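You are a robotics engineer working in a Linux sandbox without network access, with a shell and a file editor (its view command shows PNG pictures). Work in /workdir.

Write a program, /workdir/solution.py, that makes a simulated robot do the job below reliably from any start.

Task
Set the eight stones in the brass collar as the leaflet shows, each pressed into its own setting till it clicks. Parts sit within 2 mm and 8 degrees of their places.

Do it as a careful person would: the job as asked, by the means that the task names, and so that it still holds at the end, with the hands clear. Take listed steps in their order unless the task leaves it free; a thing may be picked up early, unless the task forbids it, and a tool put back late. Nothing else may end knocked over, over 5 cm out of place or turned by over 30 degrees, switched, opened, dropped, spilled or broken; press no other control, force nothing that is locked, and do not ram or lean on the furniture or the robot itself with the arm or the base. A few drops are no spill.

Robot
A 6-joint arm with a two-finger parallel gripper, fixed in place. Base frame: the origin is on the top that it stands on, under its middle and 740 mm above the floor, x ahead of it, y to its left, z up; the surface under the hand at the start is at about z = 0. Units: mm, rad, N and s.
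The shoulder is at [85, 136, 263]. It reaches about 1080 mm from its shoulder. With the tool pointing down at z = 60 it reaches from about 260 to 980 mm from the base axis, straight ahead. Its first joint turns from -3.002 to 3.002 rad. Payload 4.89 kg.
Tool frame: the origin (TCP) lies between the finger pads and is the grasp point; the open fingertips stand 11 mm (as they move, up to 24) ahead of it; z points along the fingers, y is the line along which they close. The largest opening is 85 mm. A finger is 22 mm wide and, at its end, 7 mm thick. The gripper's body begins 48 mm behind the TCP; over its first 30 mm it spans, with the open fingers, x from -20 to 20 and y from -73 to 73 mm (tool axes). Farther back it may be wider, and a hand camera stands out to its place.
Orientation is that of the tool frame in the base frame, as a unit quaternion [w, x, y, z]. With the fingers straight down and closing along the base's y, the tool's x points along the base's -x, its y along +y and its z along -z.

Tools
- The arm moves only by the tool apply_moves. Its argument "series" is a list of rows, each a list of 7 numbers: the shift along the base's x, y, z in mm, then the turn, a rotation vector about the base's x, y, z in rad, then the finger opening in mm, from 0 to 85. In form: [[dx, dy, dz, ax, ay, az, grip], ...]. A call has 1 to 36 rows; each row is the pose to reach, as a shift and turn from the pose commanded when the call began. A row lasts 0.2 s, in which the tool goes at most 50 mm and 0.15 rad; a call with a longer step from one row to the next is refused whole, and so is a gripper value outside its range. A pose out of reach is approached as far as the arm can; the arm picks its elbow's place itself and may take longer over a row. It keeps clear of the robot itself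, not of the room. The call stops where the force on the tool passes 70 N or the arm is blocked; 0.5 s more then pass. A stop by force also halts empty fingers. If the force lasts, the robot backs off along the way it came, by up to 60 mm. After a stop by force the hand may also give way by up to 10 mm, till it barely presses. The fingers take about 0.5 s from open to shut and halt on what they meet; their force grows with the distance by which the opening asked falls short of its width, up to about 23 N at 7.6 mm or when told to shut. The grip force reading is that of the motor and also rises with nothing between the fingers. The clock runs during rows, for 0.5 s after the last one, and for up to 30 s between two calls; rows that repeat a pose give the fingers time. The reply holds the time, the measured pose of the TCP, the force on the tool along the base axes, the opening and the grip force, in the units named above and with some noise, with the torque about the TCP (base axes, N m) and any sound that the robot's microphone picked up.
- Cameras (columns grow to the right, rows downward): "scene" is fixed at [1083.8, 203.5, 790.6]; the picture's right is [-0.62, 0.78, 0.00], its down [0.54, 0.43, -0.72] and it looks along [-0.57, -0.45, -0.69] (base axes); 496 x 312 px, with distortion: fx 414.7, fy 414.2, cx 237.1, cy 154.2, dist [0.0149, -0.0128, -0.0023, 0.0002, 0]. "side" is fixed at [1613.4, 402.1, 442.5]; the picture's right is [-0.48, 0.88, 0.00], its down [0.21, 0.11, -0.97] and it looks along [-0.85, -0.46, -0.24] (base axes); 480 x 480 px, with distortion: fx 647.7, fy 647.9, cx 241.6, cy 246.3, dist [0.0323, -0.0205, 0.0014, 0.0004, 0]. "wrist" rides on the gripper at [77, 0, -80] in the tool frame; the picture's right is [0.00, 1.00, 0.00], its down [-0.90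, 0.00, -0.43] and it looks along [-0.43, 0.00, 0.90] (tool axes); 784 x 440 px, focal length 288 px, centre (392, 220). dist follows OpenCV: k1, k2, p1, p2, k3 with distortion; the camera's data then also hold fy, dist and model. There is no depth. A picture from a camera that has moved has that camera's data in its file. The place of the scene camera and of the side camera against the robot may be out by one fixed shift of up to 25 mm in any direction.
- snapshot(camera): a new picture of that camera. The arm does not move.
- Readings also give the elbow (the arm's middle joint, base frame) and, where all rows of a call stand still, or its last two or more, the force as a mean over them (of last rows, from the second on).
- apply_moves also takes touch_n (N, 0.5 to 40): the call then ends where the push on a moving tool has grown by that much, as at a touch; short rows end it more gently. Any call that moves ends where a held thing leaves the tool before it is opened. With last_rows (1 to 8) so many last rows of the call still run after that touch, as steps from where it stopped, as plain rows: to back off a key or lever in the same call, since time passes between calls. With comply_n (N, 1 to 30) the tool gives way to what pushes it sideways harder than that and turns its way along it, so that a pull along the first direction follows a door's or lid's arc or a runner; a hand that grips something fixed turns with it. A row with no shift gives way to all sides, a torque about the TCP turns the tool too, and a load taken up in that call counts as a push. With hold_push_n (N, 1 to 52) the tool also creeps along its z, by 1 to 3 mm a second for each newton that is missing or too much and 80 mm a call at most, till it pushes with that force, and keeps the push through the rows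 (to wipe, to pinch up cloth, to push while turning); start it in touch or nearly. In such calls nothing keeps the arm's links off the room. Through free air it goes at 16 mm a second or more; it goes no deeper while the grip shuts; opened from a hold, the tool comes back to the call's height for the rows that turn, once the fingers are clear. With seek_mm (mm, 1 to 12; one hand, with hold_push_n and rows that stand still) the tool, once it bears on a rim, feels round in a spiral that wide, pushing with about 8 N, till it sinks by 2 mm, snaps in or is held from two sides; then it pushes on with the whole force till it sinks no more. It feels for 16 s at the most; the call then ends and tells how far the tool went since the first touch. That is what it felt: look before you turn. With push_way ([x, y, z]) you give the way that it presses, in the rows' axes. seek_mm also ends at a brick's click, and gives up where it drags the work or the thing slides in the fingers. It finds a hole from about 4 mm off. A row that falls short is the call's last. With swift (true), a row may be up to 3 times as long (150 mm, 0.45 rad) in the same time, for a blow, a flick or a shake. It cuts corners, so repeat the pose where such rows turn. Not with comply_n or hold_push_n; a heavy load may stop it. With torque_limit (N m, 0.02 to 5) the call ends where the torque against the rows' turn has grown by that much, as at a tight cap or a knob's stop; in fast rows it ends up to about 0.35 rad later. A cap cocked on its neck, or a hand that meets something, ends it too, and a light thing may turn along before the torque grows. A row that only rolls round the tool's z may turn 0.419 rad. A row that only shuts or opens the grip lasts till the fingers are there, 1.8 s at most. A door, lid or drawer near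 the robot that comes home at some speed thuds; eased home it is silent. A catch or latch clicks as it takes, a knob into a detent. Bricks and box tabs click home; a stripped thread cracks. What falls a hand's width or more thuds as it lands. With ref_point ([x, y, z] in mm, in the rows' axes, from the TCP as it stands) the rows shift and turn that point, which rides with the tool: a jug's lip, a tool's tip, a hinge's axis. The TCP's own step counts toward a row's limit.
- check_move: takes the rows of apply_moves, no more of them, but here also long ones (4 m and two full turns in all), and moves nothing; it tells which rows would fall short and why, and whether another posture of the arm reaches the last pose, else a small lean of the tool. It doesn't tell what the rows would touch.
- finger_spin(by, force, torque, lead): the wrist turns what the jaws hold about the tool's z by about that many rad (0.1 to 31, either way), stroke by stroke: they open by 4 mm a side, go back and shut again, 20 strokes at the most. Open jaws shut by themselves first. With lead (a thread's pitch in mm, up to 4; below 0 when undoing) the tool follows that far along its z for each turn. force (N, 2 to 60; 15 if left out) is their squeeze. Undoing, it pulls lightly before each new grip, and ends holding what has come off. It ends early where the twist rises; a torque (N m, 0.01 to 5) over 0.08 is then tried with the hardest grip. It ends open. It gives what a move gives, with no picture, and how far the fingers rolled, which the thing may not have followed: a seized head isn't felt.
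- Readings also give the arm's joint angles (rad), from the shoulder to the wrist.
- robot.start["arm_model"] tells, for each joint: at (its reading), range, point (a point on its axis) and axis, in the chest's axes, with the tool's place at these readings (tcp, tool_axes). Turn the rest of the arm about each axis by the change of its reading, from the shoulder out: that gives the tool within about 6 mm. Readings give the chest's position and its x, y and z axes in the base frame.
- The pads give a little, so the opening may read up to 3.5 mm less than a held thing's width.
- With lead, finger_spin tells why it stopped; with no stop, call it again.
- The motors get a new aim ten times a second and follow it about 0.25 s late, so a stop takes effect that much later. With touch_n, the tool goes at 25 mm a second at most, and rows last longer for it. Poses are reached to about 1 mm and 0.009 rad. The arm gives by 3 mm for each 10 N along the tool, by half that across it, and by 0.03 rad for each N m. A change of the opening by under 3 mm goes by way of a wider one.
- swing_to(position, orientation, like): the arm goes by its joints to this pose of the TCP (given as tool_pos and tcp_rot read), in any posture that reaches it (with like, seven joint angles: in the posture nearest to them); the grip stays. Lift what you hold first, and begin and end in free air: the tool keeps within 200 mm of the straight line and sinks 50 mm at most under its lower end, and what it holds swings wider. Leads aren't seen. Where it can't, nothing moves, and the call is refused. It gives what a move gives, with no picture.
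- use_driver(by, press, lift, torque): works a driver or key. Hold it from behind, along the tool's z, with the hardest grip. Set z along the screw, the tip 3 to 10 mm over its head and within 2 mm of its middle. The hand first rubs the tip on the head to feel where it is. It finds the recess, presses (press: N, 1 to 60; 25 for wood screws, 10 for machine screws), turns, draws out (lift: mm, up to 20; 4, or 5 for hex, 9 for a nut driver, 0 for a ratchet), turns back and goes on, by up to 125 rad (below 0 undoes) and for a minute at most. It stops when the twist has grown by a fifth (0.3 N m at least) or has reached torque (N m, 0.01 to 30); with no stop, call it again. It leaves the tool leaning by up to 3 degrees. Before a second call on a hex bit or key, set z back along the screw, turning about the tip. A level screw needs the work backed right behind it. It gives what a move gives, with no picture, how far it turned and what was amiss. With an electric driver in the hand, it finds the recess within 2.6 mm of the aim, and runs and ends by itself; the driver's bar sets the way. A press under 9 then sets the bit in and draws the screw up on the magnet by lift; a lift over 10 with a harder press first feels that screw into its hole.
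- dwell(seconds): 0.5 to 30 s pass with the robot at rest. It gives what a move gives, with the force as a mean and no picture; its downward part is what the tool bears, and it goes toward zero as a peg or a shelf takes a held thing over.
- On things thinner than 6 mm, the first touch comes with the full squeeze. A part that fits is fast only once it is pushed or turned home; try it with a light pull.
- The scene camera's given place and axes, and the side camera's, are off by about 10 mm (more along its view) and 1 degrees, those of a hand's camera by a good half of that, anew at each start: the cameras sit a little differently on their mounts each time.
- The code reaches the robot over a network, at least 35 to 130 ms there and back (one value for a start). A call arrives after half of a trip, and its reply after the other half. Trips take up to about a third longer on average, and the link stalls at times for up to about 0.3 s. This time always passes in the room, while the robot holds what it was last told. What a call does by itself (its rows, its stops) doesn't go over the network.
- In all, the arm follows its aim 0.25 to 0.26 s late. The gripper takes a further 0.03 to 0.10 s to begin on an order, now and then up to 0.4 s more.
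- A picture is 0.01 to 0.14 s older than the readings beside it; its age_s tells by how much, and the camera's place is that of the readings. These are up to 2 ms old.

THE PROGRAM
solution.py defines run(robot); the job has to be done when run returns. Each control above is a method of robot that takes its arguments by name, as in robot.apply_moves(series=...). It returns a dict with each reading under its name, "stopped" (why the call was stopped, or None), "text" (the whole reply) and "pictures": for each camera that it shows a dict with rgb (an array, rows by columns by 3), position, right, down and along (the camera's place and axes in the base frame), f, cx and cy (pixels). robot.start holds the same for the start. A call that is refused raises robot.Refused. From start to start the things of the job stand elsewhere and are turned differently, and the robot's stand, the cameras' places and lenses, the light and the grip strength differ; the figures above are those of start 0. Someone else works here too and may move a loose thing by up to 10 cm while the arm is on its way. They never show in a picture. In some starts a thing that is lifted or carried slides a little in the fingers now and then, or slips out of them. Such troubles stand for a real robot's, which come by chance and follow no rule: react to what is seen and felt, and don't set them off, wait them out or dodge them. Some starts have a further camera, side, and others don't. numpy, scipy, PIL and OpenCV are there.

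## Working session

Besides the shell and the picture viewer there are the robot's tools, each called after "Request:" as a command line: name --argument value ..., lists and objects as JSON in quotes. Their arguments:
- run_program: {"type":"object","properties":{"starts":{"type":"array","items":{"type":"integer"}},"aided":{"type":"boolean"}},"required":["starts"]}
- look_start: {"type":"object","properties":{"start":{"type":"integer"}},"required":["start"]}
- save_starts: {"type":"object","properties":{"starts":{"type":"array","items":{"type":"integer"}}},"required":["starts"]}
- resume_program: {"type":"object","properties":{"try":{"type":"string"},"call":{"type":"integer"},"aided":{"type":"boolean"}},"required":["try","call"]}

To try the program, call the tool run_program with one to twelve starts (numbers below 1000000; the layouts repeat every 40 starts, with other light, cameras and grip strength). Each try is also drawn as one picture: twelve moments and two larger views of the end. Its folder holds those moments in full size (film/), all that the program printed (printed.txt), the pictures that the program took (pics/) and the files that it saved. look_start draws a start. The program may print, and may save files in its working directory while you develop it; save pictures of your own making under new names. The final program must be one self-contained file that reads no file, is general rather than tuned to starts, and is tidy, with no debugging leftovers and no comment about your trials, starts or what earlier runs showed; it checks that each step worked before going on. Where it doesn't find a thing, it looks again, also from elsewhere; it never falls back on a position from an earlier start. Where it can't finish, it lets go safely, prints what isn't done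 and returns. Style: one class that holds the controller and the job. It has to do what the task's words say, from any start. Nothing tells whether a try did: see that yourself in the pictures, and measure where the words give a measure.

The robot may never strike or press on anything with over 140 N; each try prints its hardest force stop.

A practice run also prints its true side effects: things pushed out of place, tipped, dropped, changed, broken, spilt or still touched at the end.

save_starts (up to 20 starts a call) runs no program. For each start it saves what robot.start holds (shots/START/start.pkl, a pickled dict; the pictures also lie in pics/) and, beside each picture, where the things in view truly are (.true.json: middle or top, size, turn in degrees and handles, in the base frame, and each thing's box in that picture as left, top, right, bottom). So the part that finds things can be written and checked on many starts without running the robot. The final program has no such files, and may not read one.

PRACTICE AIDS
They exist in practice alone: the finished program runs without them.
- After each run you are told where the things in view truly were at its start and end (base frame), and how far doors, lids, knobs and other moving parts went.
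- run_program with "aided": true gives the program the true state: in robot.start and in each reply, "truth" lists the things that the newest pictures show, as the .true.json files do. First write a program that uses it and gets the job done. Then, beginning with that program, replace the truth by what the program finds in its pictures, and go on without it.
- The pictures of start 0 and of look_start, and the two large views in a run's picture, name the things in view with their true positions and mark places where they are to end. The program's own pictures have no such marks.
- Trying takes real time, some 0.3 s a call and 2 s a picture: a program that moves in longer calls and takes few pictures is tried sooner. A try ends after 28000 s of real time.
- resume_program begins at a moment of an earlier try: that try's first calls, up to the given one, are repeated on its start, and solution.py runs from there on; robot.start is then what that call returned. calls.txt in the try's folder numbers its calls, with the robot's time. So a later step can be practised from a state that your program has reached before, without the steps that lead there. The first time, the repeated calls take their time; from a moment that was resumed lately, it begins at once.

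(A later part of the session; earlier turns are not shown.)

```bash
cd /workdir; cat src/c_job.py
```

```text
# ---------------------------------------------------------------------------------- the job

GRIP_HEIGHT = 4.0     # fingertips over a held stone's underside: they just clear the bezel when it is home
CARRY_Z = 38.0        # lowest point of the hand and its load on the way
ARM_Z = 45.0          # lowest point of the arm behind the hand
MARGIN = 8.0          # kept between the arm and the furniture
THIN_MARGIN = 2.0     # the same, for a stone that cannot be reached otherwise
PUSH = 28.0           # by which a stone is pushed out of a tight place
MAP_SPAN, MAP_STEP = 60, 0.5
LEANS = (0, 0.15, -0.15, 0.3, -0.3, 0.45, -0.45, 0.6, -0.6, 0.72, -0.72, 0.84, -0.84, 0.95, 1.05)
NECK_PLACES = [(0, -35), (0, -12), (30, -25), (-30, -25)]
TRIES = 15            # for each stone

# Where along the collar to look, from how far, after how many quarter turns, with what lean and how far upward.
CALIBRATION_VIEWS = [(200, 385, 0, 0.3, 0.1), (-170, 385, 0, 0.3, 0.1), (-80, 180, 0, 0, 0.15), (80, 180, 0, 0, 0.15),
                     (0, 200, 0, 0.5, 0.15), (0, 200, 0, 0, -0.3), (0, 150, 1, 0, 0.15), (80, 180, 2, 0, 0.15),
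                     (-80, 180, 2, 0, 0.15)]


class CollarSetter:
    """Drives the arm and does the job. A step that fails raises RuntimeError and is tried again."""

    def __init__(self, robot):
        self.robot = robot
        self.bias = np.zeros(3)     # from the tool's readings to the places given with the pictures
        self.holder = CAMERA        # the hand camera's given pose in the tool frame
        self.mount = np.eye(4)      # the error of that pose
        self.clicks = 0             # stones heard to snap in, less those heard to pop out
        self.board = self.collar = self.leaflet = self.held = None
        self.leaflet_half, self.margin = LEAFLET_HALF, MARGIN
        self.spots = []             # where loose stones were seen
        self.bad_grasps, self.nudged = [], False
        self.deeper = 0.1           # by which grasps are lowered; it grows when the fingers slip over a stone
        self.tries = {kind: TRIES * len(stone.places) for kind, stone in STONES.items()}
        self.settings = [SimpleNamespace(kind=kind, place=place, done=False, pressed=False)
                         for kind, stone in STONES.items() for place in stone.places]
        self.read(robot.start)
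        self.aim, self.grip = self.tool.copy(), min(self.opening, 85.0)

    # ------------------------------------------------------------------------------ moving

    def listen(self, reply):
        heard = str(reply.get("heard", ""))
        self.clicks += heard.count("snap") - heard.count("pop")
        return reply

    def read(self, reply):
        self.listen(reply)
        w, x, y, z = reply["tcp_rot"]
        self.tool = frame(reply["tool_pos"] + self.bias, Rotation.from_quat([x, y, z, w]).as_rotvec())
        self.opening, self.pan = reply["opening"], reply["joint angles"][0]
        self.force = np.array(reply.get("mean force", reply["force"]))

    def rows(self, poses):
        rows, last = [], np.zeros(3)
        for pose in poses:
            turn = turn_between(self.aim, pose)
            last = min(turn, turn - 2 * np.pi * unit(turn), key=lambda other: norm(other - last))
            rows.append([float(v) for v in (*(pose[:3, 3] - self.aim[:3, 3]), *last, self.grip)])
        return rows

    def verdict(self, poses):
        """What the robot says of a way through these poses."""
        rows = self.rows(poses)
        return self.robot.check_move(series=rows[::-1][::len(rows) // 36 + 1][::-1])["text"]

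    def follow(self, poses, **options):
        """Goes through the poses. Returns whether a touch that was asked for ended the move."""
        for first in range(0, len(poses), 21):
            part = poses[first:first + 21]
            reply = self.robot.apply_moves(series=self.rows(part), **options)
            self.read(reply)
            stop = reply["stopped"] or ""
            if "as much as was asked" in stop:
                way = unit(part[-1][:3, 3] - self.aim[:3, 3])
                self.aim = frame(way * (way @ (self.tool - self.aim)[:3, 3])) @ self.aim
                return True
            if stop or "out of reach" in reply["text"]:
                self.aim = self.tool.copy()
                raise RuntimeError(stop.split(";")[0] or "the arm fell short of its aim")
            self.aim = part[-1]
        return False

    def move(self, goal, pace=40.0, **options):
        return self.follow(path_between(self.aim, goal, pace=pace), **options)

        self.grip = float(min(opening, 85))
        self.follow([self.aim] * 3)

    def steer(self, goal, drop=0.0, gain=0.6):
        """One small step: down by drop, and sideways by a part of what the readings lack to the goal."""
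        error = (goal - self.tool)[:2, 3]
        self.follow([frame((*(error * gain * (norm(error) > 0.3)), -drop)) @ self.aim])

    def settle(self, goal, within, tries=4):
        """Corrects the aim until the tool reads as being at the goal."""
        for _ in range(tries):
            error = (goal - self.tool)[:3, 3]
            if (np.abs(error) < within).all():
                return
            self.follow([frame(0.7 * error) @ self.aim])

    def clearance(self, tool):
        """Least distance from the arm and the hand to what stands about; under the margin past a joint's range."""
        if (arm := posture(tool)) is None:
            return -np.inf
        joints, links = arm
        play = np.minimum(joints - JOINT_LOW, JOINT_HIGH - joints).min()
        hand = np.vstack([FINGER_SPHERES, HAND_SPHERES])
        centres = np.vstack([apply(tool, hand[:, :3]), links[:, :3]])
        distances = [stand_distance(centres)]
        # Below the carrying height, the height maps look after the fingers.
        centres[:len(FINGER_SPHERES), 2] = centres[:len(FINGER_SPHERES), 2].clip(CARRY_Z + 15)
        distances.append(centres[:, 2] - np.r_[[10] * len(hand), [ARM_Z] * len(links)])
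        if self.board is not None:
            points = apply(inv(self.board), centres)
            x, y, z = apply(inv(self.leaflet), centres).T
            distances += [box_distance(points, (-BOARD_HALF[0], -BOARD_HALF[1], 0), (*BOARD_HALF, WALL_Z)),
                          np.maximum(points[:, 1] - PEGBOARD_Y, z - PEGBOARD_Z),
                          np.maximum(points[:, 1] - PACKS_Y, z - PACKS_Z),
                          np.max([np.abs(x) - self.leaflet_half, z - LEAFLET_HEIGHT,
                                  y * np.cos(LEAFLET_LEAN) + z * np.sin(LEAFLET_LEAN)], 0)]
        return min(*(np.min(distances, 0) - np.r_[hand[:, 3], links[:, 3]]), self.margin + 200 * play)

    def lowest(self, tool):
        points = finger_hulls(self.grip)[0] * (1, 0, 1)
        if self.held:
            points = np.vstack([points, apply(self.held.pose, STONES[self.held.kind].solid)])
        return apply(tool, points)[:, 2].min()

    def lifted(self, pose, height, slant):
        """The pose drawn up, straight or along the fingers, until the hand and its load are at this height."""
        way = pose[:3, 2] / pose[2, 2] if slant else np.array([0, 0, 1])
        return frame(way * max(0, height - self.lowest(pose))) @ pose

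    def way_up(self):
        """The freest pose at carrying height to which the hand can be drawn."""
        poses = (self.lifted(self.aim, CARRY_Z + 1, slant) for slant in (False, True))
        return max(poses, key=lambda pose: min(self.clearance(pose), self.margin))

    def passable(self, poses):
        """Whether a way keeps the margin; a hand that starts in a tight place must gain it as it goes."""
        tight = max(min(self.clearance(self.aim), self.clearance(self.way_up())) - 1, -100)
        return all(self.clearance(pose) >= min(tight + 0.3 * max(norm((pose - self.aim)[:3, 3]) - 60, 0), self.margin)
                   for pose in poses)

    def come_round(self):
        """Turns an arm that stands by the mast away from it, if there is room with the hand tipped up and out."""
        if self.pan > PAST_MAST - 0.1:
            return
        wrist = level(*apply(self.aim, (0, 0, -TOOL_LENGTH)), self.pan) @ frame((-WRIST_LINK, 0, 0))
        for most in (0.6, 0):
            poses = [about(frame(SHOULDER), (0, 0, turn)) @ about(wrist, (0, -min(4 * turn, most), 0)) @ self.aim
                     for turn in np.arange(0.025, PAST_MAST - self.pan, 0.025)]
            if self.passable(poses) and "fall short" not in self.verdict(poses):
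                self.follow(poses)
                return

    def route(self, goal, then=None):
        """The legs up, across and down to the goal that are clear and in reach, or None."""
        if min(self.clearance(pose) for pose in (goal, goal if then is None else then)) < self.margin:
            return None
        pace, asked = 30.0 if self.held else 45.0, 0
        for slant, rise, arc in product((False, True), (1, 15, 60, 140, 280), (False, True)):
            start, end = (self.lifted(pose, CARRY_Z + rise, slant) for pose in (self.aim, goal))
            across = path_between(start, end, arc, pace)
            legs = [path_between(self.aim, start, pace=pace)] * bool(start[2, 3] > self.aim[2, 3]) + [across]
            legs += [path_between(end, goal, pace=pace)] * bool(end[2, 3] > goal[2, 3])
            poses = sum(legs, [])
            if min(map(self.lowest, across)) < CARRY_Z or not self.passable(poses):
                continue
            if np.abs(np.diff([posture(pose)[0] for pose in poses + [goal]], axis=0)).max() > 1:
                continue
            verdict = self.verdict(poses + ([] if then is None else [then]))
            if "fall short" not in verdict:
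                return legs
            asked += 1
            if asked == 3 or "no clear posture" in verdict:
                break
        return None

    def travel(self, goal, then=None, grip=None):
        """Goes to the goal if there is a way there and on to the pose then; tells whether there is."""
        legs = self.route(goal, then)
        for leg in legs or []:
            if grip is not None and self.lowest(self.aim) >= CARRY_Z:
                self.grip = grip
            self.follow(leg)
        if legs and grip is not None and abs(self.opening - grip) > 1.5:
            self.set_grip(grip)
        return legs is not None

    # ------------------------------------------------------------------------------ looking

    def picture(self, camera):
        return self.listen(self.robot.snapshot(camera=camera))["pictures"][camera]

    def look(self):
        self.follow([self.aim])
        view = make_view(self.picture("wrist"), self.mount, self.opening, self.holder)
        self.bias = view.bias = self.bias + (view.tool - self.tool)[:3, 3]
        self.aim = self.tool = view.tool
        return view

    def look_at(self, point, distance, yaw=None, lean=0.0, above=0.3):
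        """Takes a picture with the point so far off and by an angle above the middle, or None."""
        yaw = yaw_of(self.aim @ TOOL_DOWN) if yaw is None else yaw
        options = product(np.arange(-5, 7) * np.pi / 6, (0, 0.25, -0.25, 0.5, -0.5), (1, 1.25), {above, 0, 0.3})
        for turn, more, farther, angle in sorted(
                options, key=lambda o: abs(o[0]) + 5 * abs(o[1]) + 6 * o[2] + 3 * (o[3] != above)):
            tool = tool_pose((0, 0, 0), yaw + turn, lean + more + above - angle)
            camera = tool @ self.holder @ self.mount
            eye = point - camera[:3, :3] @ (0, -np.sin(angle), np.cos(angle)) * distance * farther
            tool[:3, 3] = eye - camera[:3, 3]
            if (self.lowest(tool) > CARRY_Z and box_distance(np.linspace(point, eye, 20), *STAND_PLATE).min() > 10
                    and self.travel(tool, grip=85.0)):
                return self.look()
        return None

    def fixed_views(self):
        return [make_view(self.picture(name)) for name in ("scene", "side") if name in self.robot.start["pictures"]]

    def assume_board(self, board):
        """Until the leaflet is measured, all the room behind the board counts as taken."""
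        self.board, self.collar = board, raised(board, SEAT_Z)
        self.leaflet, self.leaflet_half = board @ frame((0, -115, 0)), 380.0

    def find_board(self):
        """Finds the board roughly, from other places if need be, and returns a view of it from above."""
        yaws = np.radians(np.arange(0, 360, 6))
        views = [make_view(picture) for picture in self.robot.start["pictures"].values()]
        for bearing in (0.0, -0.7, 0.7, -1.4, 1.4, None):
            guesses = sorted((match_board(view, (0, 0), 800, yaws, 5) for view in views), key=lambda g: -g[0])
            for score, guess in guesses:
                if score < 0.42:
                    break
                self.assume_board(guess)
                self.come_round()
                view = self.look_at(apply(guess, (0, 40, SEAT_Z)), 330, yaw_of(guess) - np.pi / 2, 0.2, 0.25)
                score, board = match_board(view, guess[:2, 3], 100, yaws, 3) if view else (0, None)
                if score > 0.45:
                    self.assume_board(board)
                    return view
            self.board = None
            if bearing is not None:
                self.come_round()
                self.move(raised(self.aim, max(0, PEGBOARD_Z + 50 - self.aim[2, 3])))
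                self.travel(tool_pose(apply(spun(bearing), (480, 0, PEGBOARD_Z + 50)), bearing, 0.3), grip=85.0)
                views = [self.look()] + self.fixed_views()
        raise RuntimeError("the collar's board is not in sight")

    def calibrate(self, first):
        """Fits the hand camera's mount and the collar's pose to views from several sides, and returns these."""
        views, found, x, guess = [], [], np.zeros(10), self.collar

        def collar(x):
            return guess @ level(*x[6:])

        def residual(x):
            mount = frame(x[:3], x[3:6])
            return np.concatenate([misfit(view, apply(collar(x), points), edges, normals, view.given @ mount)
                                   for view, (points, edges, normals) in zip(views, found)])

        sigma = np.r_[[8] * 3, [0.012] * 3, 30, 30, 0.3, 0.2]
        for step in [None] + CALIBRATION_VIEWS:
            view = first
            if step:
                aside, distance, quarters, lean, above = step
                view = self.look_at(apply(self.collar, (aside, 40, 0)), distance,
                                    yaw_of(self.collar) + (quarters - 1) * np.pi / 2, lean, above)
            if view is None:
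                continue
            score, board = match_board(view, self.collar[:2, 3], 30, yaw_of(self.collar) + np.arange(-4, 5) * 0.025, 2)
            if score < 0.35:
                continue
            seen = self.fit_collar(view, raised(board, SEAT_Z), (5, 5, 15, 0.05), (8, 5, 3))
            views.append(view)
            found.append(collar_edges(view, seen, 2, view.hand))
< truncated lines 280-545 >
... ground = self.ground(middle, stone)
        free = cv2.distanceTransform((ground.maps[0.5] < floor + 1.5).astype(np.uint8), cv2.DIST_L2, 5) * MAP_STEP
        heights = (7.5,) if abs(floor - TRAY_Z) < 2 else (3.5, 7.5)     # on a tray, the stone may hide the rim
        for bearing, quarters, lean, height in product(np.arange(24) * np.pi / 12, range(4), LEANS, heights):
            way = apply(spun(bearing), (1, 0, 0))
            if norm(middle) < 380 and way @ unit(middle) < 0:
                continue
            tool = tool_pose((0, 0, 0), bearing + quarters * np.pi / 2, lean)
            fingers = apply(tool, finger_points(0, 0))
            tips = fingers[fingers[:, 2] < fingers[:, 2].min() + STONE_HEIGHT - height]
            behind = ((solid - middle) @ way).min() - ((tips - tips.mean(0)) @ way).max() - 2.5
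            tool[:3, 3] = middle + behind * way - (*tips.mean(0)[:2], tips[:, 2].min() - height)
            if (self.room(ground, fingers + tool[:3, 3])
                    and min(self.clearance(tool), self.clearance(frame(PUSH * way) @ tool)) >= self.margin):
                ahead = look_up(free, MAP_STEP, np.outer((0.2, 0.6, 1), PUSH * way)).clip(0, 35).sum()
                homeward = way @ unit(self.board[:3, 3] - middle)
                hindered = not all(self.room(ground, fingers + tool[:3, 3] + gone * way) for gone in (5, 10, 15))
                cost = height + 10 * abs(lean) + 3 * (quarters % 2 == 0) + 40 * hindered - ahead - 8 * homeward
                options.append((cost, tool, way))
        return options

    # ------------------------------------------------------------------------------ handling

    def approach(self, stone):
        """Brings the open fingers over a stone and measures it from there. Returns the grasp, if there is one."""
        def below(grasp):
            return gap_between(grasp.tool, self.aim) < 9 and norm(turn_between(self.aim, grasp.tool)) < 0.15

        for loyalty in (0, 5, 15, 100):
            for grasp in sorted(self.grasps(stone), key=lambda grasp: grasp.cost - loyalty * below(grasp))[:150]:
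                if loyalty and below(grasp) and "fall short" not in self.verdict([raised(grasp.tool, 13), grasp.tool]):
                    return grasp
                if self.travel(raised(grasp.tool, 24), grasp.tool, grasp.opening + 6):
                    break
            else:
                break
            stone.views.append(self.look())
            stone.pose, quality = refit_stone(stone.kind, stone.views, stone.pose, stone.floors)
            if quality < 0.2:
                self.note_stones(stone.views[-1], [stone.kind])
                raise RuntimeError(f"the {stone.kind} stone is no longer where it was")
        return None

    def squeeze(self, width, narrowest):
        """Grips gently first, since fingers that slip would wedge themselves up over a stone. Tells if they hold."""
        def holding():
            return narrowest - 2 < self.opening < width + 3 and self.force[2] < 8

        self.set_grip(width - 3.5)
        while holding() and self.opening < self.grip + 2.5:
            self.set_grip(self.grip - 3.5)
        if holding():
            self.set_grip(max(self.opening - 12, 0))
        return holding()

    def pick(self, stone, grasp):
        self.bad_grasps.append(grasp.tool)
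        self.grip = grasp.opening
        over, down = raised(grasp.tool, 13), raised(grasp.tool, -self.deeper)
        self.move(over)
        self.settle(over, (0.6, 0.6, 1.5))
        self.move(raised(self.aim, down[2, 3] - self.tool[2, 3] + 0.5), pace=4, touch_n=4)
        if self.tool[2, 3] > grasp.tool[2, 3] + 2.5:
            raise RuntimeError(f"the fingers met something beside the {stone.kind} stone")
        self.settle(down, (1.2, 1.2, 0.45))
        if not self.squeeze(grasp.grip.width, min(grip.width for grip in STONES[stone.kind].grips)):
            self.deeper = min(self.deeper + 0.5 * grasp.ready, 1.1)
            raise RuntimeError(f"the grip on the {stone.kind} stone failed")
        pose = inv(grasp.tool) @ stone.pose
        pose[[0, 2], 3] = (inv(self.tool) @ stone.pose)[[0, 2], 3]
        self.held = SimpleNamespace(kind=stone.kind, pose=pose, width=grasp.grip.width)
        self.forget(stone.kind, stone.pose[:3, 3], 20)
        self.move(raised(self.aim, 12), pace=6)
        self.bad_grasps = []

    def nudge(self, stone):
        """Pushes a stone that cannot be gripped into the open, with the shut fingertips."""
        for _, tool, way in sorted(self.pushes(stone), key=lambda push: push[0])[:150]:
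            if self.travel(raised(tool, 18), tool, 0.0):
                break
        else:
            self.margin = THIN_MARGIN
            raise RuntimeError(f"the {stone.kind} stone is out of reach")
        self.settle(raised(tool, 18), (0.8, 0.8, 1.5))
        self.move(raised(self.aim, tool[2, 3] - self.tool[2, 3]), pace=4, touch_n=4)
        self.move(frame(PUSH * way) @ self.aim, pace=4, touch_n=4)
        self.note(stone.kind, stone.pose[:3, 3] + 0.8 * PUSH * way)
        self.move(frame((0, 0, 18) - 3 * way) @ self.aim, pace=6)

    def let_go(self, opening):
        """Opens the fingers and lifts them off the stone."""
        held, self.held = self.held, None
        self.note(held.kind, apply(self.tool @ held.pose, (0, 0, STONE_HEIGHT / 2)))
        self.set_grip(opening)
        self.move(raised(self.aim, 16), pace=6)

    def set_down(self, floor):
        """Lowers the held stone until it rests, on a floor of this height at the lowest, and lets go."""
        self.move(raised(self.aim, floor - 3 - self.lowest(self.aim)), pace=2.5, touch_n=3)
        self.let_go(max(self.opening, self.held.width) + 12)

    def layings(self, lean, holds):
        """Poses in which the leaning tool lays its stone on the neck form; first those that allow one of the holds."""
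        held, options = self.held, []
        for (x, y), turn in product(NECK_PLACES, np.arange(-11, 13) * np.pi / 12):
            place = apply(self.board, (x, y, NECK_Z))
            tool = tool_pose((0, 0, 0), yaw_of(self.aim @ TOOL_DOWN) + turn, lean)
            middle = apply(tool @ held.pose, (0, 0, STONE_HEIGHT / 2))
            tool[:3, 3] = place - (*middle[:2], self.lowest(tool))
            lying = level(*place, yaw_of(tool @ held.pose))
            awkward = not any(self.clearance(lying @ hold) > self.margin + 5 for hold in holds)
            taken = any(norm((spot.place - place)[:2]) < 35 for spot in self.spots)
            off_centre = norm(np.subtract((x, y), NECK_PLACES[0]))
            options.append((20 * taken + 10 * awkward + abs(turn - 0.5) + off_centre / 20, tool))
        return [tool for _, tool in sorted(options, key=lambda option: option[0])]

    def put_aside(self):
        """Lays the held stone on the neck form to be gripped afresh: upright if the arm can, else on its side."""
        held, settings = self.held, self.free_settings(self.held.kind)
        holds = [(grip.pose @ frame((0, 0, GIRDLE_Z - GRIP_HEIGHT - tip_ahead(grip.width))), grip.width)
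                 for grip in STONES[held.kind].grips if grip.square]
        holds = [hold for hold, width in holds if self.placings(held.kind, inv(hold), width, settings)]
        rests = np.arctan2(held.pose[0, 2], -held.pose[2, 2]) - np.arange(-2, 3) * np.pi / 2
        for lean in sorted([*LEANS, *rests.clip(min(LEANS), max(LEANS))],
                           key=lambda lean: (np.abs(lean - rests) + (0.5, 0.3, 0, 0.3, 0.5)).min()):
            for tool in self.layings(lean, holds if abs(lean - rests[2]) < 0.8 else []):
                if self.travel(raised(tool, 10), raised(tool, -3)):
                    return self.set_down(NECK_Z)
        self.set_down(0)
        raise RuntimeError("there is no way to the neck form")

    def check_hold(self, view):
        """Measures the held stone again; tells whether it still sits in the fingers as it was gripped."""
        held, sigma = self.held, (2, 1, 0.01, 1e-3, 1e-3, 0.05)
        pose, quality = fit_stone(held.kind, [view], view.tool @ held.pose, sigma, (6, 3, 2), view.tool)
        pose = inv(view.tool) @ pose
        moved = norm((pose - held.pose)[:3, 3])
        held.pose = pose
        return quality > 0.35 and moved < 1.5

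    def insert(self):
        """Lowers the held stone into a setting and lets go. Returns the setting, or None if it still holds it."""
        held = self.held
        for _, setting, turn, opening in self.placings(held.kind, held.pose, held.width, self.free_settings(held.kind)):
            home = self.seat(setting) @ turn @ inv(held.pose)
            if self.travel(raised(home, 9), home):
                break
        else:
            return None
        for _ in range(2):
            view = self.look()
            if not self.check_hold(view):
                return None
            self.track_collar(view, [apply(view.tool @ held.pose, STONES[held.kind].solid)])
            home = self.seat(setting) @ turn @ inv(held.pose)
            self.move(raised(home, 6.5))
            self.settle(raised(home, 6.5), (0.5, 0.5, 1.5), 2)
            clicks = self.clicks
            while self.clicks <= clicks and self.force[2] < 4.5 and self.aim[2, 3] > home[2, 3] - 4:
                self.steer(home, 1.0, 0.5 * (self.tool[2, 3] > home[2, 3] + 2))
            setting.done = self.clicks > clicks
            if setting.done or self.tool[2, 3] < home[2, 3] + 2.2:
                self.let_go(opening)
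                return setting
            self.move(raised(self.aim, home[2, 3] + 9 - self.aim[2, 3]), pace=4)
        return None

    def press(self, setting):
        """Presses on a stone with the shut fingers. It is set if it clicks, or has clicked and is still down."""
        top = apply(self.seat(setting), (0, 0, STONE_HEIGHT + tip_ahead(0)))
        yaw = yaw_of(self.aim @ TOOL_DOWN)
        for tool in (tool_pose(top, yaw + turn) for turn in (0, 0.8, -0.8, 1.6, -1.6, np.pi)):
            if self.travel(raised(tool, 12), tool, 0.0):
                break
        else:
            raise RuntimeError(f"there is no way to press on the {setting.kind} stone")
        clicks = self.clicks
        self.move(raised(tool, 3), pace=4, touch_n=4)
        while self.clicks <= clicks and self.force[2] < 9 and self.aim[2, 3] > tool[2, 3] - 6:
            self.steer(tool, 1.0, 0.5 * (self.force[2] < 1.5))
        setting.done = self.clicks > clicks or (setting.done and abs(self.tool[2, 3] - tool[2, 3]) < 1.2)
        setting.pressed = not setting.done
        self.move(raised(self.aim, 14), pace=5)
        if not setting.done:
            self.note(setting.kind, self.seat(setting)[:3, 3])

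    def count_set(self):
        return sum(setting.done for setting in self.settings)

    def press_popped(self, last):
        """Presses the set stones, from the last one outward, until each pop has been made good by a click."""
        for setting in sorted(self.settings, key=lambda setting: norm(np.subtract(setting.place, last.place))):
            if setting.done and self.clicks < self.count_set():
                self.press(setting)
        self.clicks = self.count_set()

    def set_stone(self, kind):
        """One try at bringing a stone of this kind a step nearer to being set."""
        if self.held:
            return self.put_aside()
        stone = self.locate(kind)
        setting = next((setting for setting in self.settings if setting.kind == kind and not setting.done
                        and gap_between(stone.pose, self.seat(setting)) < 2.5 and tilt_of(stone.pose) < 0.35), None)
        if setting is None or setting.pressed:
            grasp = self.approach(stone)
            stuck = grasp is None or grasp.cramped or len(self.bad_grasps) % 3 == 2
            self.nudged = grasp is None or (stuck and setting is None and not self.nudged)
            if self.nudged:
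                return self.nudge(stone)
            self.pick(stone, grasp)
            setting = self.insert() if grasp.ready else None
            if setting is None:
                return self.put_aside()
        else:
            setting.done = self.clicks > self.count_set()
        if not setting.done:
            self.press(setting)
        if not setting.done:
            raise RuntimeError(f"the {kind} stone did not click")
        self.forget(kind, self.seat(setting)[:3, 3], 20)
        self.margin = MARGIN
        self.press_popped(setting)

    def check_collar(self):
        """Looks over the collar, and presses any stone that may not be in place."""
        view = self.look_at(apply(self.collar, (0, 30, 0)), 260, above=0.2)
        for setting in self.settings:
            core = apply(self.seat(setting), STONES[setting.kind].solid * (0.8, 0.8, 0.3) + (0, 0, 8))
            shown = view and (sample(colour_cue(view, setting.kind), project(view, core)[None]) > 0).mean() > 0.4
            if setting.done and not shown:
                self.press(setting)
        self.press_popped(self.settings[-1])

    def recover(self):
        """After a step has failed: no stone in the fingers, and the fingers off whatever they touch."""
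        if self.held and self.opening < self.grip + 4:
            self.note(self.held.kind, self.tool[:3, 3] * (1, 1, 0))
            self.held = None
        if not self.held and self.grip < self.opening - 5:
            self.set_grip(self.opening + 5)
        self.move(self.way_up(), pace=10)
        if self.held:
            self.put_aside()

    def attempt(self, step, *arguments):
        """Runs a step; if it fails in any way, says so and gets the hand free. Tells whether it worked."""
        try:
            step(*arguments)
            return True
        except Exception as trouble:
            print(f"Trouble: {trouble}")
        for _ in range(3):
            try:
                self.recover()
                break
            except Exception as trouble:
                print(f"Trouble while getting the hand free: {trouble}")
        return False

    def prepare(self):
        views = self.calibrate(self.find_board())
        self.fit_holder(views)
        self.find_leaflet_and_stones([view for view in views if view.camera[2, 3] > 280])

    def withdraw(self):
        if self.held:
            self.set_down(0)
        self.move(raised(self.aim, max(0, 130 - self.aim[2, 3])))

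    def missing(self):
        return [setting.kind for setting in self.settings if not setting.done]

    def run(self):
        if any(self.attempt(self.prepare) for _ in range(3)):
            while kind := next((kind for kind in self.missing() if self.tries[kind] > 0), None):
                self.tries[kind] -= 1
                if self.attempt(self.set_stone, kind) and not self.missing():
                    self.attempt(self.check_collar)
        self.attempt(self.withdraw)
        print(f"Not set: {', '.join(self.missing())}" if self.missing() else "All eight stones are set.")


def run(robot):
    CollarSetter(robot).run()
```

Request:
run_program --starts '[717,654,673,702,662,619,603,605,708,697,693,34]'

```text
start 717: the program ran to its end; ended at 529 s after 536 calls; force stops 0; side effects: none; picture: runs/047_start717/film.png
truly, at the start (base frame, mm): oval turquoise stone middle [165.0, -732.0, 11.0], turned 73.0 degrees; teardrop amber stone middle [349.0, -174.0, 7.0], turned -45.0 degrees; six-sided coral stone middle [355.0, -495.0, 7.0], turned 140.0 degrees; six-sided coral stone middle [231.0, -656.0, 7.0], turned 67.0 degrees; square lapis stone middle [158.0, -826.0, 11.0], turned -62.0 degrees; square lapis stone middle [-57.0, -323.0, 7.0], turned 35.0 degrees; round jade stone middle [171.0, -866.0, 11.0], turned 104.0 degrees; round jade stone middle [370.0, -395.0, 7.0], turned 131.0 degrees; leaflet middle [-153.0, -598.0, 133.0], turned 87.0 degrees
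truly, at the end (base frame, mm): oval turquoise stone middle [195.0, -500.0, 23.0], turned 92.0 degrees; teardrop amber stone middle [238.0, -500.0, 23.0], turned 92.0 degrees; six-sided coral stone middle [183.0, -537.0, 23.0], turned 90.0 degrees; six-sided coral stone middle [182.0, -463.0, 23.0], turned 90.0 degrees; square lapis stone middle [159.0, -564.0, 23.0], turned 90.0 degrees; square lapis stone middle [158.0, -436.0, 23.0], turned -89.0 degrees; round jade stone middle [130.0, -576.0, 23.0], turned 20.0 degrees; round jade stone middle [129.0, -425.0, 23.0], turned 29.0 degrees; brass collar middle [149.0, -500.0, 17.0], turned 90.0 degrees; stone tray middle [160.0, -240.0, 5.0], turned 90.0 degrees; stone tray middle [172.0, -793.0, 5.0], turned 107.0 degrees; leaflet middle [-153.0, -598.0, 133.0], turned 87.0 degrees
Trouble: stopped in row 1: the held thing left the tool
Trouble: the grip on the lapis stone failed
All eight stones are set.

start 654: the program ran to its end; ended at 423 s after 437 calls; force stops 0; side effects: none; picture: runs/047_start654/film.png
truly, at the start (base frame, mm): oval turquoise stone middle [55.0, -709.0, 7.0], turned 18.0 degrees; teardrop amber stone middle [309.0, -358.0, 7.0], turned 45.0 degrees; six-sided coral stone middle [281.0, -261.0, 7.0], turned -97.0 degrees; six-sided coral stone middle [-19.0, -879.0, 7.0], turned -37.0 degrees; square lapis stone middle [61.0, -645.0, 7.0], turned -138.0 degrees; square lapis stone middle [147.0, -281.0, 11.0], turned 68.0 degrees; round jade stone middle [230.0, -657.0, 7.0], turned -46.0 degrees; round jade stone middle [57.0, -360.0, 7.0], turned 12.0 degrees
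truly, at the end (base frame, mm): oval turquoise stone middle [194.0, -500.0, 23.0], turned 90.0 degrees; teardrop amber stone middle [237.0, -500.0, 23.0], turned 91.0 degrees; six-sided coral stone middle [182.0, -537.0, 23.0], turned 149.0 degrees; six-sided coral stone middle [182.0, -462.0, 23.0], turned 30.0 degrees; square lapis stone middle [158.0, -564.0, 23.0], turned -90.0 degrees; square lapis stone middle [159.0, -436.0, 23.0], turned 90.0 degrees; round jade stone middle [129.0, -575.0, 23.0], turned -42.0 degrees; round jade stone middle [130.0, -424.0, 23.0], turned 171.0 degrees; brass collar middle [148.0, -500.0, 17.0], turned 90.0 degrees; leaflet middle [-104.0, -568.0, 133.0], turned 95.0 degrees; stone tray middle [152.0, -215.0, 5.0], turned 71.0 degrees; stone tray middle [160.0, -760.0, 5.0], turned 90.0 degrees
All eight stones are set.

start 673: the program ran to its end; ended at 375 s after 410 calls; force stops 0; side effects: none; picture: runs/047_start673/film.png
truly, at the start (base frame, mm): oval turquoise stone middle [179.0, -716.0, 11.0], turned -88.0 degrees; teardrop amber stone middle [342.0, -104.0, 7.0], turned 175.0 degrees; six-sided coral stone middle [257.0, -308.0, 7.0], turned -13.0 degrees; six-sided coral stone middle [363.0, -621.0, 7.0], turned -5.0 degrees; square lapis stone middle [149.0, -857.0, 7.0], turned -121.0 degrees; square lapis stone middle [75.0, -321.0, 7.0], turned -37.0 degrees; round jade stone middle [316.0, -495.0, 7.0], turned -11.0 degrees; round jade stone middle [293.0, -242.0, 7.0], turned 145.0 degrees
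truly, at the end (base frame, mm): oval turquoise stone middle [195.0, -450.0, 23.0], turned -90.0 degrees; teardrop amber stone middle [238.0, -450.0, 23.0], turned 88.0 degrees; six-sided coral stone middle [182.0, -487.0, 23.0], turned -90.0 degrees; six-sided coral stone middle [182.0, -413.0, 23.0], turned -30.0 degrees; square lapis stone middle [159.0, -514.0, 23.0], turned 0.0 degrees; square lapis stone middle [158.0, -386.0, 23.0], turned 1.0 degrees; round jade stone middle [129.0, -375.0, 23.0], turned -101.0 degrees; round jade stone middle [130.0, -525.0, 23.0], turned -125.0 degrees; brass collar middle [148.0, -450.0, 17.0], turned 90.0 degrees; stone tray middle [148.0, -668.0, 5.0], turned 82.0 degrees; stone tray middle [160.0, -190.0, 5.0], turned 90.0 degrees; leaflet middle [-152.0, -566.0, 133.0], turned 88.0 degrees
All eight stones are set.

start 702: the program ran to its end; ended at 447 s after 482 calls; force stops 0; side effects: none; picture: runs/047_start702/film.png
truly, at the start (base frame, mm): oval turquoise stone middle [141.0, 666.0, 7.0], turned -122.0 degrees; teardrop amber stone middle [260.0, 324.0, 7.0], turned 95.0 degrees; six-sided coral stone middle [73.0, 358.0, 7.0], turned 7.0 degrees; six-sided coral stone middle [358.0, 708.0, 7.0], turned 147.0 degrees; square lapis stone middle [239.0, 653.0, 7.0], turned 88.0 degrees; square lapis stone middle [365.0, 308.0, 7.0], turned -92.0 degrees; round jade stone middle [207.0, 790.0, 11.0], turned -136.0 degrees; round jade stone middle [157.0, 235.0, 7.0], turned -35.0 degrees
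truly, at the end (base frame, mm): oval turquoise stone middle [205.0, 499.0, 23.0], turned -89.0 degrees; teardrop amber stone middle [162.0, 499.0, 23.0], turned -87.0 degrees; six-sided coral stone middle [217.0, 537.0, 23.0], turned -90.0 degrees; six-sided coral stone middle [217.0, 462.0, 23.0], turned -29.0 degrees; square lapis stone middle [241.0, 436.0, 23.0], turned 0.0 degrees; square lapis stone middle [241.0, 564.0, 23.0], turned 90.0 degrees; round jade stone middle [270.0, 424.0, 23.0], turned 58.0 degrees; round jade stone middle [270.0, 575.0, 23.0], turned 44.0 degrees; brass collar middle [251.0, 500.0, 17.0], turned -90.0 degrees; leaflet middle [529.0, 506.0, 133.0], turned -96.0 degrees; stone tray middle [215.0, 802.0, 5.0], turned -79.0 degrees; stone tray middle [232.0, 187.0, 5.0], turned -114.0 degrees
Trouble: stopped in row 1: the held thing left the tool
All eight stones are set.

start 662: the program ran to its end; ended at 541 s after 586 calls; force stops 0; side effects: none; picture: runs/047_start662/film.png
truly, at the start (base frame, mm): oval turquoise stone middle [141.0, 666.0, 7.0], turned -122.0 degrees; teardrop amber stone middle [260.0, 324.0, 7.0], turned 95.0 degrees; six-sided coral stone middle [73.0, 358.0, 7.0], turned 7.0 degrees; six-sided coral stone middle [358.0, 708.0, 7.0], turned 147.0 degrees; square lapis stone middle [239.0, 653.0, 7.0], turned 88.0 degrees; square lapis stone middle [365.0, 308.0, 7.0], turned -92.0 degrees; round jade stone middle [207.0, 790.0, 11.0], turned -136.0 degrees; round jade stone middle [157.0, 235.0, 7.0], turned -35.0 degrees; brass collar middle [252.0, 500.0, 17.0], turned -90.0 degrees; stone tray middle [215.0, 802.0, 5.0], turned -79.0 degrees
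truly, at the end (base frame, mm): oval turquoise stone middle [206.0, 500.0, 23.0], turned -91.0 degrees; teardrop amber stone middle [163.0, 500.0, 23.0], turned -89.0 degrees; six-sided coral stone middle [219.0, 537.0, 23.0], turned 89.0 degrees; six-sided coral stone middle [218.0, 463.0, 23.0], turned 89.0 degrees; square lapis stone middle [242.0, 564.0, 23.0], turned 89.0 degrees; square lapis stone middle [242.0, 436.0, 23.0], turned -90.0 degrees; round jade stone middle [271.0, 424.0, 23.0], turned 121.0 degrees; round jade stone middle [271.0, 575.0, 23.0], turned 54.0 degrees; brass collar middle [252.0, 500.0, 17.0], turned -90.0 degrees; leaflet middle [529.0, 506.0, 133.0], turned -96.0 degrees; stone tray middle [215.0, 802.0, 5.0], turned -79.0 degrees; stone tray middle [232.0, 187.0, 5.0], turned -114.0 degrees
Trouble: stopped in row 10: the held thing left the tool
Trouble: stopped in row 1: the held thing left the tool
All eight stones are set.

start 619: the program ran to its end; ended at 447 s after 496 calls; force stops 0; side effects: none; picture: runs/047_start619/film.png
truly, at the start (base frame, mm): oval turquoise stone middle [742.0, -256.0, 7.0], turned -124.0 degrees; teardrop amber stone middle [284.0, -191.0, 7.0], turned 88.0 degrees; six-sided coral stone middle [303.0, -441.0, 7.0], turned 37.0 degrees; six-sided coral stone middle [757.0, -456.0, 11.0], turned -4.0 degrees; square lapis stone middle [529.0, -165.0, 7.0], turned 165.0 degrees; square lapis stone middle [43.0, -273.0, 7.0], turned -155.0 degrees; round jade stone middle [377.0, -125.0, 7.0], turned -50.0 degrees; round jade stone middle [241.0, -413.0, 7.0], turned -59.0 degrees; brass collar middle [450.0, -302.0, 17.0], turned 180.0 degrees; stone tray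 middle [190.0, -290.0, 5.0], turned 180.0 degrees
truly, at the end (base frame, mm): oval turquoise stone middle [451.0, -255.0, 23.0], turned 0.0 degrees; teardrop amber stone middle [451.0, -212.0, 23.0], turned 179.0 degrees; six-sided coral stone middle [413.0, -267.0, 23.0], turned -179.0 degrees; six-sided coral stone middle [488.0, -267.0, 23.0], turned 60.0 degrees; square lapis stone middle [515.0, -291.0, 23.0], turned -180.0 degrees; square lapis stone middle [386.0, -291.0, 23.0], turned -90.0 degrees; round jade stone middle [526.0, -320.0, 23.0], turned -32.0 degrees; round jade stone middle [375.0, -320.0, 23.0], turned -163.0 degrees; brass collar middle [450.0, -301.0, 17.0], turned 180.0 degrees; stone tray middle [190.0, -290.0, 5.0], turned 180.0 degrees; leaflet middle [484.0, -601.0, 133.0], turned -179.0 degrees; stone tray middle [690.0, -402.0, 5.0], turned -178.0 degrees
All eight stones are set.

start 603: the program ran to its end; ended at 422 s after 454 calls; force stops 0; side effects: none; picture: runs/047_start603/film.png
truly, at the start (base frame, mm): oval turquoise stone middle [742.0, -308.0, 11.0], turned -94.0 degrees; teardrop amber stone middle [351.0, -137.0, 7.0], turned 91.0 degrees; six-sided coral stone middle [275.0, -397.0, 7.0], turned -161.0 degrees; six-sided coral stone middle [756.0, -262.0, 11.0], turned -88.0 degrees; square lapis stone middle [677.0, -73.0, 7.0], turned -158.0 degrees; square lapis stone middle [301.0, -139.0, 7.0], turned -23.0 degrees; round jade stone middle [596.0, -393.0, 7.0], turned -98.0 degrees; round jade stone middle [241.0, -140.0, 7.0], turned -91.0 degrees
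truly, at the end (base frame, mm): oval turquoise stone middle [450.0, -255.0, 23.0], turned 178.0 degrees; teardrop amber stone middle [450.0, -212.0, 23.0], turned 180.0 degrees; six-sided coral stone middle [487.0, -268.0, 23.0], turned 119.0 degrees; six-sided coral stone middle [413.0, -268.0, 23.0], turned 180.0 degrees; square lapis stone middle [514.0, -292.0, 23.0], turned -90.0 degrees; square lapis stone middle [386.0, -291.0, 23.0], turned 179.0 degrees; round jade stone middle [374.0, -320.0, 23.0], turned 179.0 degrees; round jade stone middle [525.0, -321.0, 23.0], turned -40.0 degrees; brass collar middle [450.0, -302.0, 17.0], turned 180.0 degrees; leaflet middle [509.0, -544.0, 133.0], turned -175.0 degrees; stone tray middle [710.0, -290.0, 5.0], turned -180.0 degrees; stone tray middle [190.0, -290.0, 5.0], turned 180.0 degrees
Trouble: the amber stone is no longer where it was
All eight stones are set.

start 605: the program ran to its end; ended at 610 s after 624 calls; force stops 0; side effects: none; picture: runs/047_start605/film.png
truly, at the start (base frame, mm): oval turquoise stone middle [197.0, -719.0, 7.0], turned 127.0 degrees; teardrop amber stone middle [10.0, -363.0, 11.0], turned -93.0 degrees; six-sided coral stone middle [277.0, -313.0, 7.0], turned 23.0 degrees; six-sided coral stone middle [409.0, -598.0, 11.0], turned 135.0 degrees; square lapis stone middle [450.0, -844.0, 7.0], turned 126.0 degrees; square lapis stone middle [33.0, -480.0, 7.0], turned 11.0 degrees; round jade stone middle [259.0, -803.0, 7.0], turned -62.0 degrees; round jade stone middle [-60.0, -518.0, 7.0], turned -175.0 degrees
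truly, at the end (base frame, mm): oval turquoise stone middle [209.0, -499.0, 23.0], turned 136.0 degrees; teardrop amber stone middle [239.0, -468.0, 23.0], turned 137.0 degrees; six-sided coral stone middle [226.0, -534.0, 23.0], turned -46.0 degrees; six-sided coral stone middle [174.0, -481.0, 23.0], turned 75.0 degrees; square lapis stone middle [138.0, -478.0, 23.0], turned 45.0 degrees; square lapis stone middle [228.0, -570.0, 23.0], turned 135.0 degrees; round jade stone middle [109.0, -491.0, 23.0], turned -164.0 degrees; round jade stone middle [215.0, -598.0, 23.0], turned 29.0 degrees; brass collar middle [176.0, -531.0, 17.0], turned 135.0 degrees; stone tray middle [394.0, -612.0, 5.0], turned 155.0 degrees; stone tray middle [-10.0, -316.0, 5.0], turned 151.0 degrees; leaflet middle [32.0, -806.0, 133.0], turned 136.0 degrees
Trouble: the grip on the lapis stone failed
Trouble while getting the hand free: stopped in row 2: the held thing left the tool
Trouble: the jade stone did not click
Trouble: stopped in row 3: the held thing left the tool
All eight stones are set.

start 708: the program ran to its end; ended at 345 s after 367 calls; force stops 0; side effects: none; picture: runs/047_start708/film.png
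truly, at the start (base frame, mm): oval turquoise stone middle [332.0, -720.0, 7.0], turned -117.0 degrees; teardrop amber stone middle [269.0, -328.0, 7.0], turned -178.0 degrees; six-sided coral stone middle [348.0, -190.0, 7.0], turned -78.0 degrees; six-sided coral stone middle [250.0, -889.0, 7.0], turned 46.0 degrees; square lapis stone middle [377.0, -594.0, 7.0], turned -114.0 degrees; square lapis stone middle [327.0, -504.0, 7.0], turned -80.0 degrees; round jade stone middle [304.0, -557.0, 7.0], turned 120.0 degrees; round jade stone middle [291.0, -600.0, 7.0], turned -91.0 degrees; brass collar middle [148.0, -500.0, 17.0], turned 90.0 degrees; stone tray middle [160.0, -240.0, 5.0], turned 90.0 degrees
truly, at the end (base frame, mm): oval turquoise stone middle [195.0, -500.0, 23.0], turned -90.0 degrees; teardrop amber stone middle [238.0, -500.0, 23.0], turned 90.0 degrees; six-sided coral stone middle [182.0, -537.0, 23.0], turned 30.0 degrees; six-sided coral stone middle [183.0, -462.0, 23.0], turned 150.0 degrees; square lapis stone middle [159.0, -564.0, 23.0], turned -91.0 degrees; square lapis stone middle [159.0, -436.0, 23.0], turned 0.0 degrees; round jade stone middle [130.0, -575.0, 23.0], turned 177.0 degrees; round jade stone middle [130.0, -424.0, 23.0], turned -97.0 degrees; brass collar middle [149.0, -500.0, 17.0], turned 90.0 degrees; stone tray middle [160.0, -760.0, 5.0], turned 90.0 degrees; stone tray middle [160.0, -240.0, 5.0], turned 90.0 degrees; leaflet middle [-166.0, -482.0, 133.0], turned 91.0 degrees
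All eight stones are set.

start 697: the program ran to its end; ended at 352 s after 394 calls; force stops 0; side effects: none; picture: runs/047_start697/film.png
truly, at the start (base frame, mm): oval turquoise stone middle [576.0, -81.0, 7.0], turned -69.0 degrees; teardrop amber stone middle [385.0, -92.0, 7.0], turned 111.0 degrees; six-sided coral stone middle [290.0, -425.0, 7.0], turned -163.0 degrees; six-sided coral stone middle [581.0, -426.0, 7.0], turned -147.0 degrees; square lapis stone middle [875.0, -336.0, 7.0], turned 92.0 degrees; square lapis stone middle [193.0, -278.0, 11.0], turned -103.0 degrees; round jade stone middle [750.0, -396.0, 7.0], turned 31.0 degrees; round jade stone middle [294.0, -242.0, 7.0], turned 46.0 degrees; stone tray middle [141.0, -301.0, 5.0], turned 174.0 degrees; leaflet middle [416.0, -585.0, 133.0], turned -172.0 degrees; brass collar middle [450.0, -302.0, 17.0], turned 180.0 degrees; pack of brass sheet middle [20.0, -660.0, 25.0], turned -177.0 degrees
truly, at the end (base frame, mm): oval turquoise stone middle [451.0, -256.0, 23.0], turned 1.0 degrees; teardrop amber stone middle [451.0, -213.0, 23.0], turned -179.0 degrees; six-sided coral stone middle [488.0, -268.0, 23.0], turned 0.0 degrees; six-sided coral stone middle [413.0, -269.0, 23.0], turned -120.0 degrees; square lapis stone middle [515.0, -292.0, 23.0], turned 90.0 degrees; square lapis stone middle [387.0, -292.0, 23.0], turned 0.0 degrees; round jade stone middle [526.0, -321.0, 23.0], turned 143.0 degrees; round jade stone middle [375.0, -321.0, 23.0], turned -43.0 degrees; brass collar middle [451.0, -302.0, 17.0], turned -180.0 degrees; stone tray middle [710.0, -290.0, 5.0], turned 180.0 degrees; leaflet middle [416.0, -585.0, 133.0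], turned -172.0 degrees; stone tray middle [141.0, -301.0, 5.0], turned 174.0 degrees
All eight stones are set.

start 693: the program ran to its end; ended at 519 s after 530 calls; force stops 0; side effects: none; picture: runs/047_start693/film.png
truly, at the start (base frame, mm): oval turquoise stone middle [691.0, -39.0, 7.0], turned 68.0 degrees; teardrop amber stone middle [274.0, -254.0, 11.0], turned -3.0 degrees; six-sided coral stone middle [336.0, -362.0, 7.0], turned 57.0 degrees; six-sided coral stone middle [632.0, -301.0, 7.0], turned -171.0 degrees; square lapis stone middle [500.0, -59.0, 7.0], turned 66.0 degrees; square lapis stone middle [176.0, -92.0, 7.0], turned 155.0 degrees; round jade stone middle [691.0, -349.0, 7.0], turned 18.0 degrees; round jade stone middle [130.0, -310.0, 7.0], turned 9.0 degrees; brass collar middle [500.0, -252.0, 17.0], turned 180.0 degrees; stone tray middle [249.0, -219.0, 5.0], turned 180.0 degrees; leaflet middle [464.0, -525.0, 133.0], turned 178.0 degrees
truly, at the end (base frame, mm): oval turquoise stone middle [501.0, -205.0, 23.0], turned -179.0 degrees; teardrop amber stone middle [501.0, -162.0, 23.0], turned -179.0 degrees; six-sided coral stone middle [463.0, -217.0, 23.0], turned 180.0 degrees; six-sided coral stone middle [538.0, -217.0, 23.0], turned 180.0 degrees; square lapis stone middle [436.0, -241.0, 23.0], turned -90.0 degrees; square lapis stone middle [565.0, -241.0, 23.0], turned 89.0 degrees; round jade stone middle [576.0, -270.0, 23.0], turned 32.0 degrees; round jade stone middle [425.0, -270.0, 23.0], turned -95.0 degrees; brass collar middle [500.0, -251.0, 17.0], turned 180.0 degrees; leaflet middle [464.0, -525.0, 133.0], turned 178.0 degrees; stone tray middle [249.0,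 -219.0, 5.0], turned 180.0 degrees; stone tray middle [760.0, -240.0, 5.0], turned -180.0 degrees
Trouble: stopped in row 18: the held thing left the tool
Trouble: stopped in row 9: the held thing left the tool
Trouble: stopped in row 9: the held thing left the tool
All eight stones are set.

start 34: the program ran to its end; ended at 391 s after 406 calls; force stops 0; side effects: none; picture: runs/047_start34/film.png
truly, at the start (base frame, mm): oval turquoise stone middle [742.0, -332.0, 11.0], turned 162.0 degrees; teardrop amber stone middle [208.0, -160.0, 7.0], turned -126.0 degrees; six-sided coral stone middle [199.0, -359.0, 11.0], turned -179.0 degrees; six-sided coral stone middle [687.0, -379.0, 7.0], turned 18.0 degrees; square lapis stone middle [838.0, -332.0, 7.0], turned 146.0 degrees; square lapis stone middle [295.0, -366.0, 7.0], turned -173.0 degrees; round jade stone middle [683.0, -181.0, 7.0], turned -114.0 degrees; round jade stone middle [265.0, -285.0, 7.0], turned -67.0 degrees; brass collar middle [450.0, -302.0, 17.0], turned 180.0 degrees; leaflet middle [475.0, -573.0, 133.0], turned -168.0 degrees; stone tray middle [710.0, -290.0, 5.0], turned -180.0 degrees
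truly, at the end (base frame, mm): oval turquoise stone middle [451.0, -255.0, 23.0], turned 179.0 degrees; teardrop amber stone middle [451.0, -212.0, 23.0], turned -179.0 degrees; six-sided coral stone middle [488.0, -268.0, 23.0], turned -120.0 degrees; six-sided coral stone middle [413.0, -268.0, 23.0], turned -59.0 degrees; square lapis stone middle [515.0, -291.0, 23.0], turned -1.0 degrees; square lapis stone middle [387.0, -291.0, 23.0], turned 90.0 degrees; round jade stone middle [375.0, -320.0, 23.0], turned 165.0 degrees; round jade stone middle [526.0, -320.0, 23.0], turned 24.0 degrees; brass collar middle [451.0, -302.0, 17.0], turned 180.0 degrees; leaflet middle [475.0, -573.0, 133.0], turned -168.0 degrees; stone tray middle [710.0, -290.0, 5.0], turned -180.0 degrees; stone tray middle [144.0, -303.0, 5.0], turned 178.0 degrees
All eight stones are set.
```

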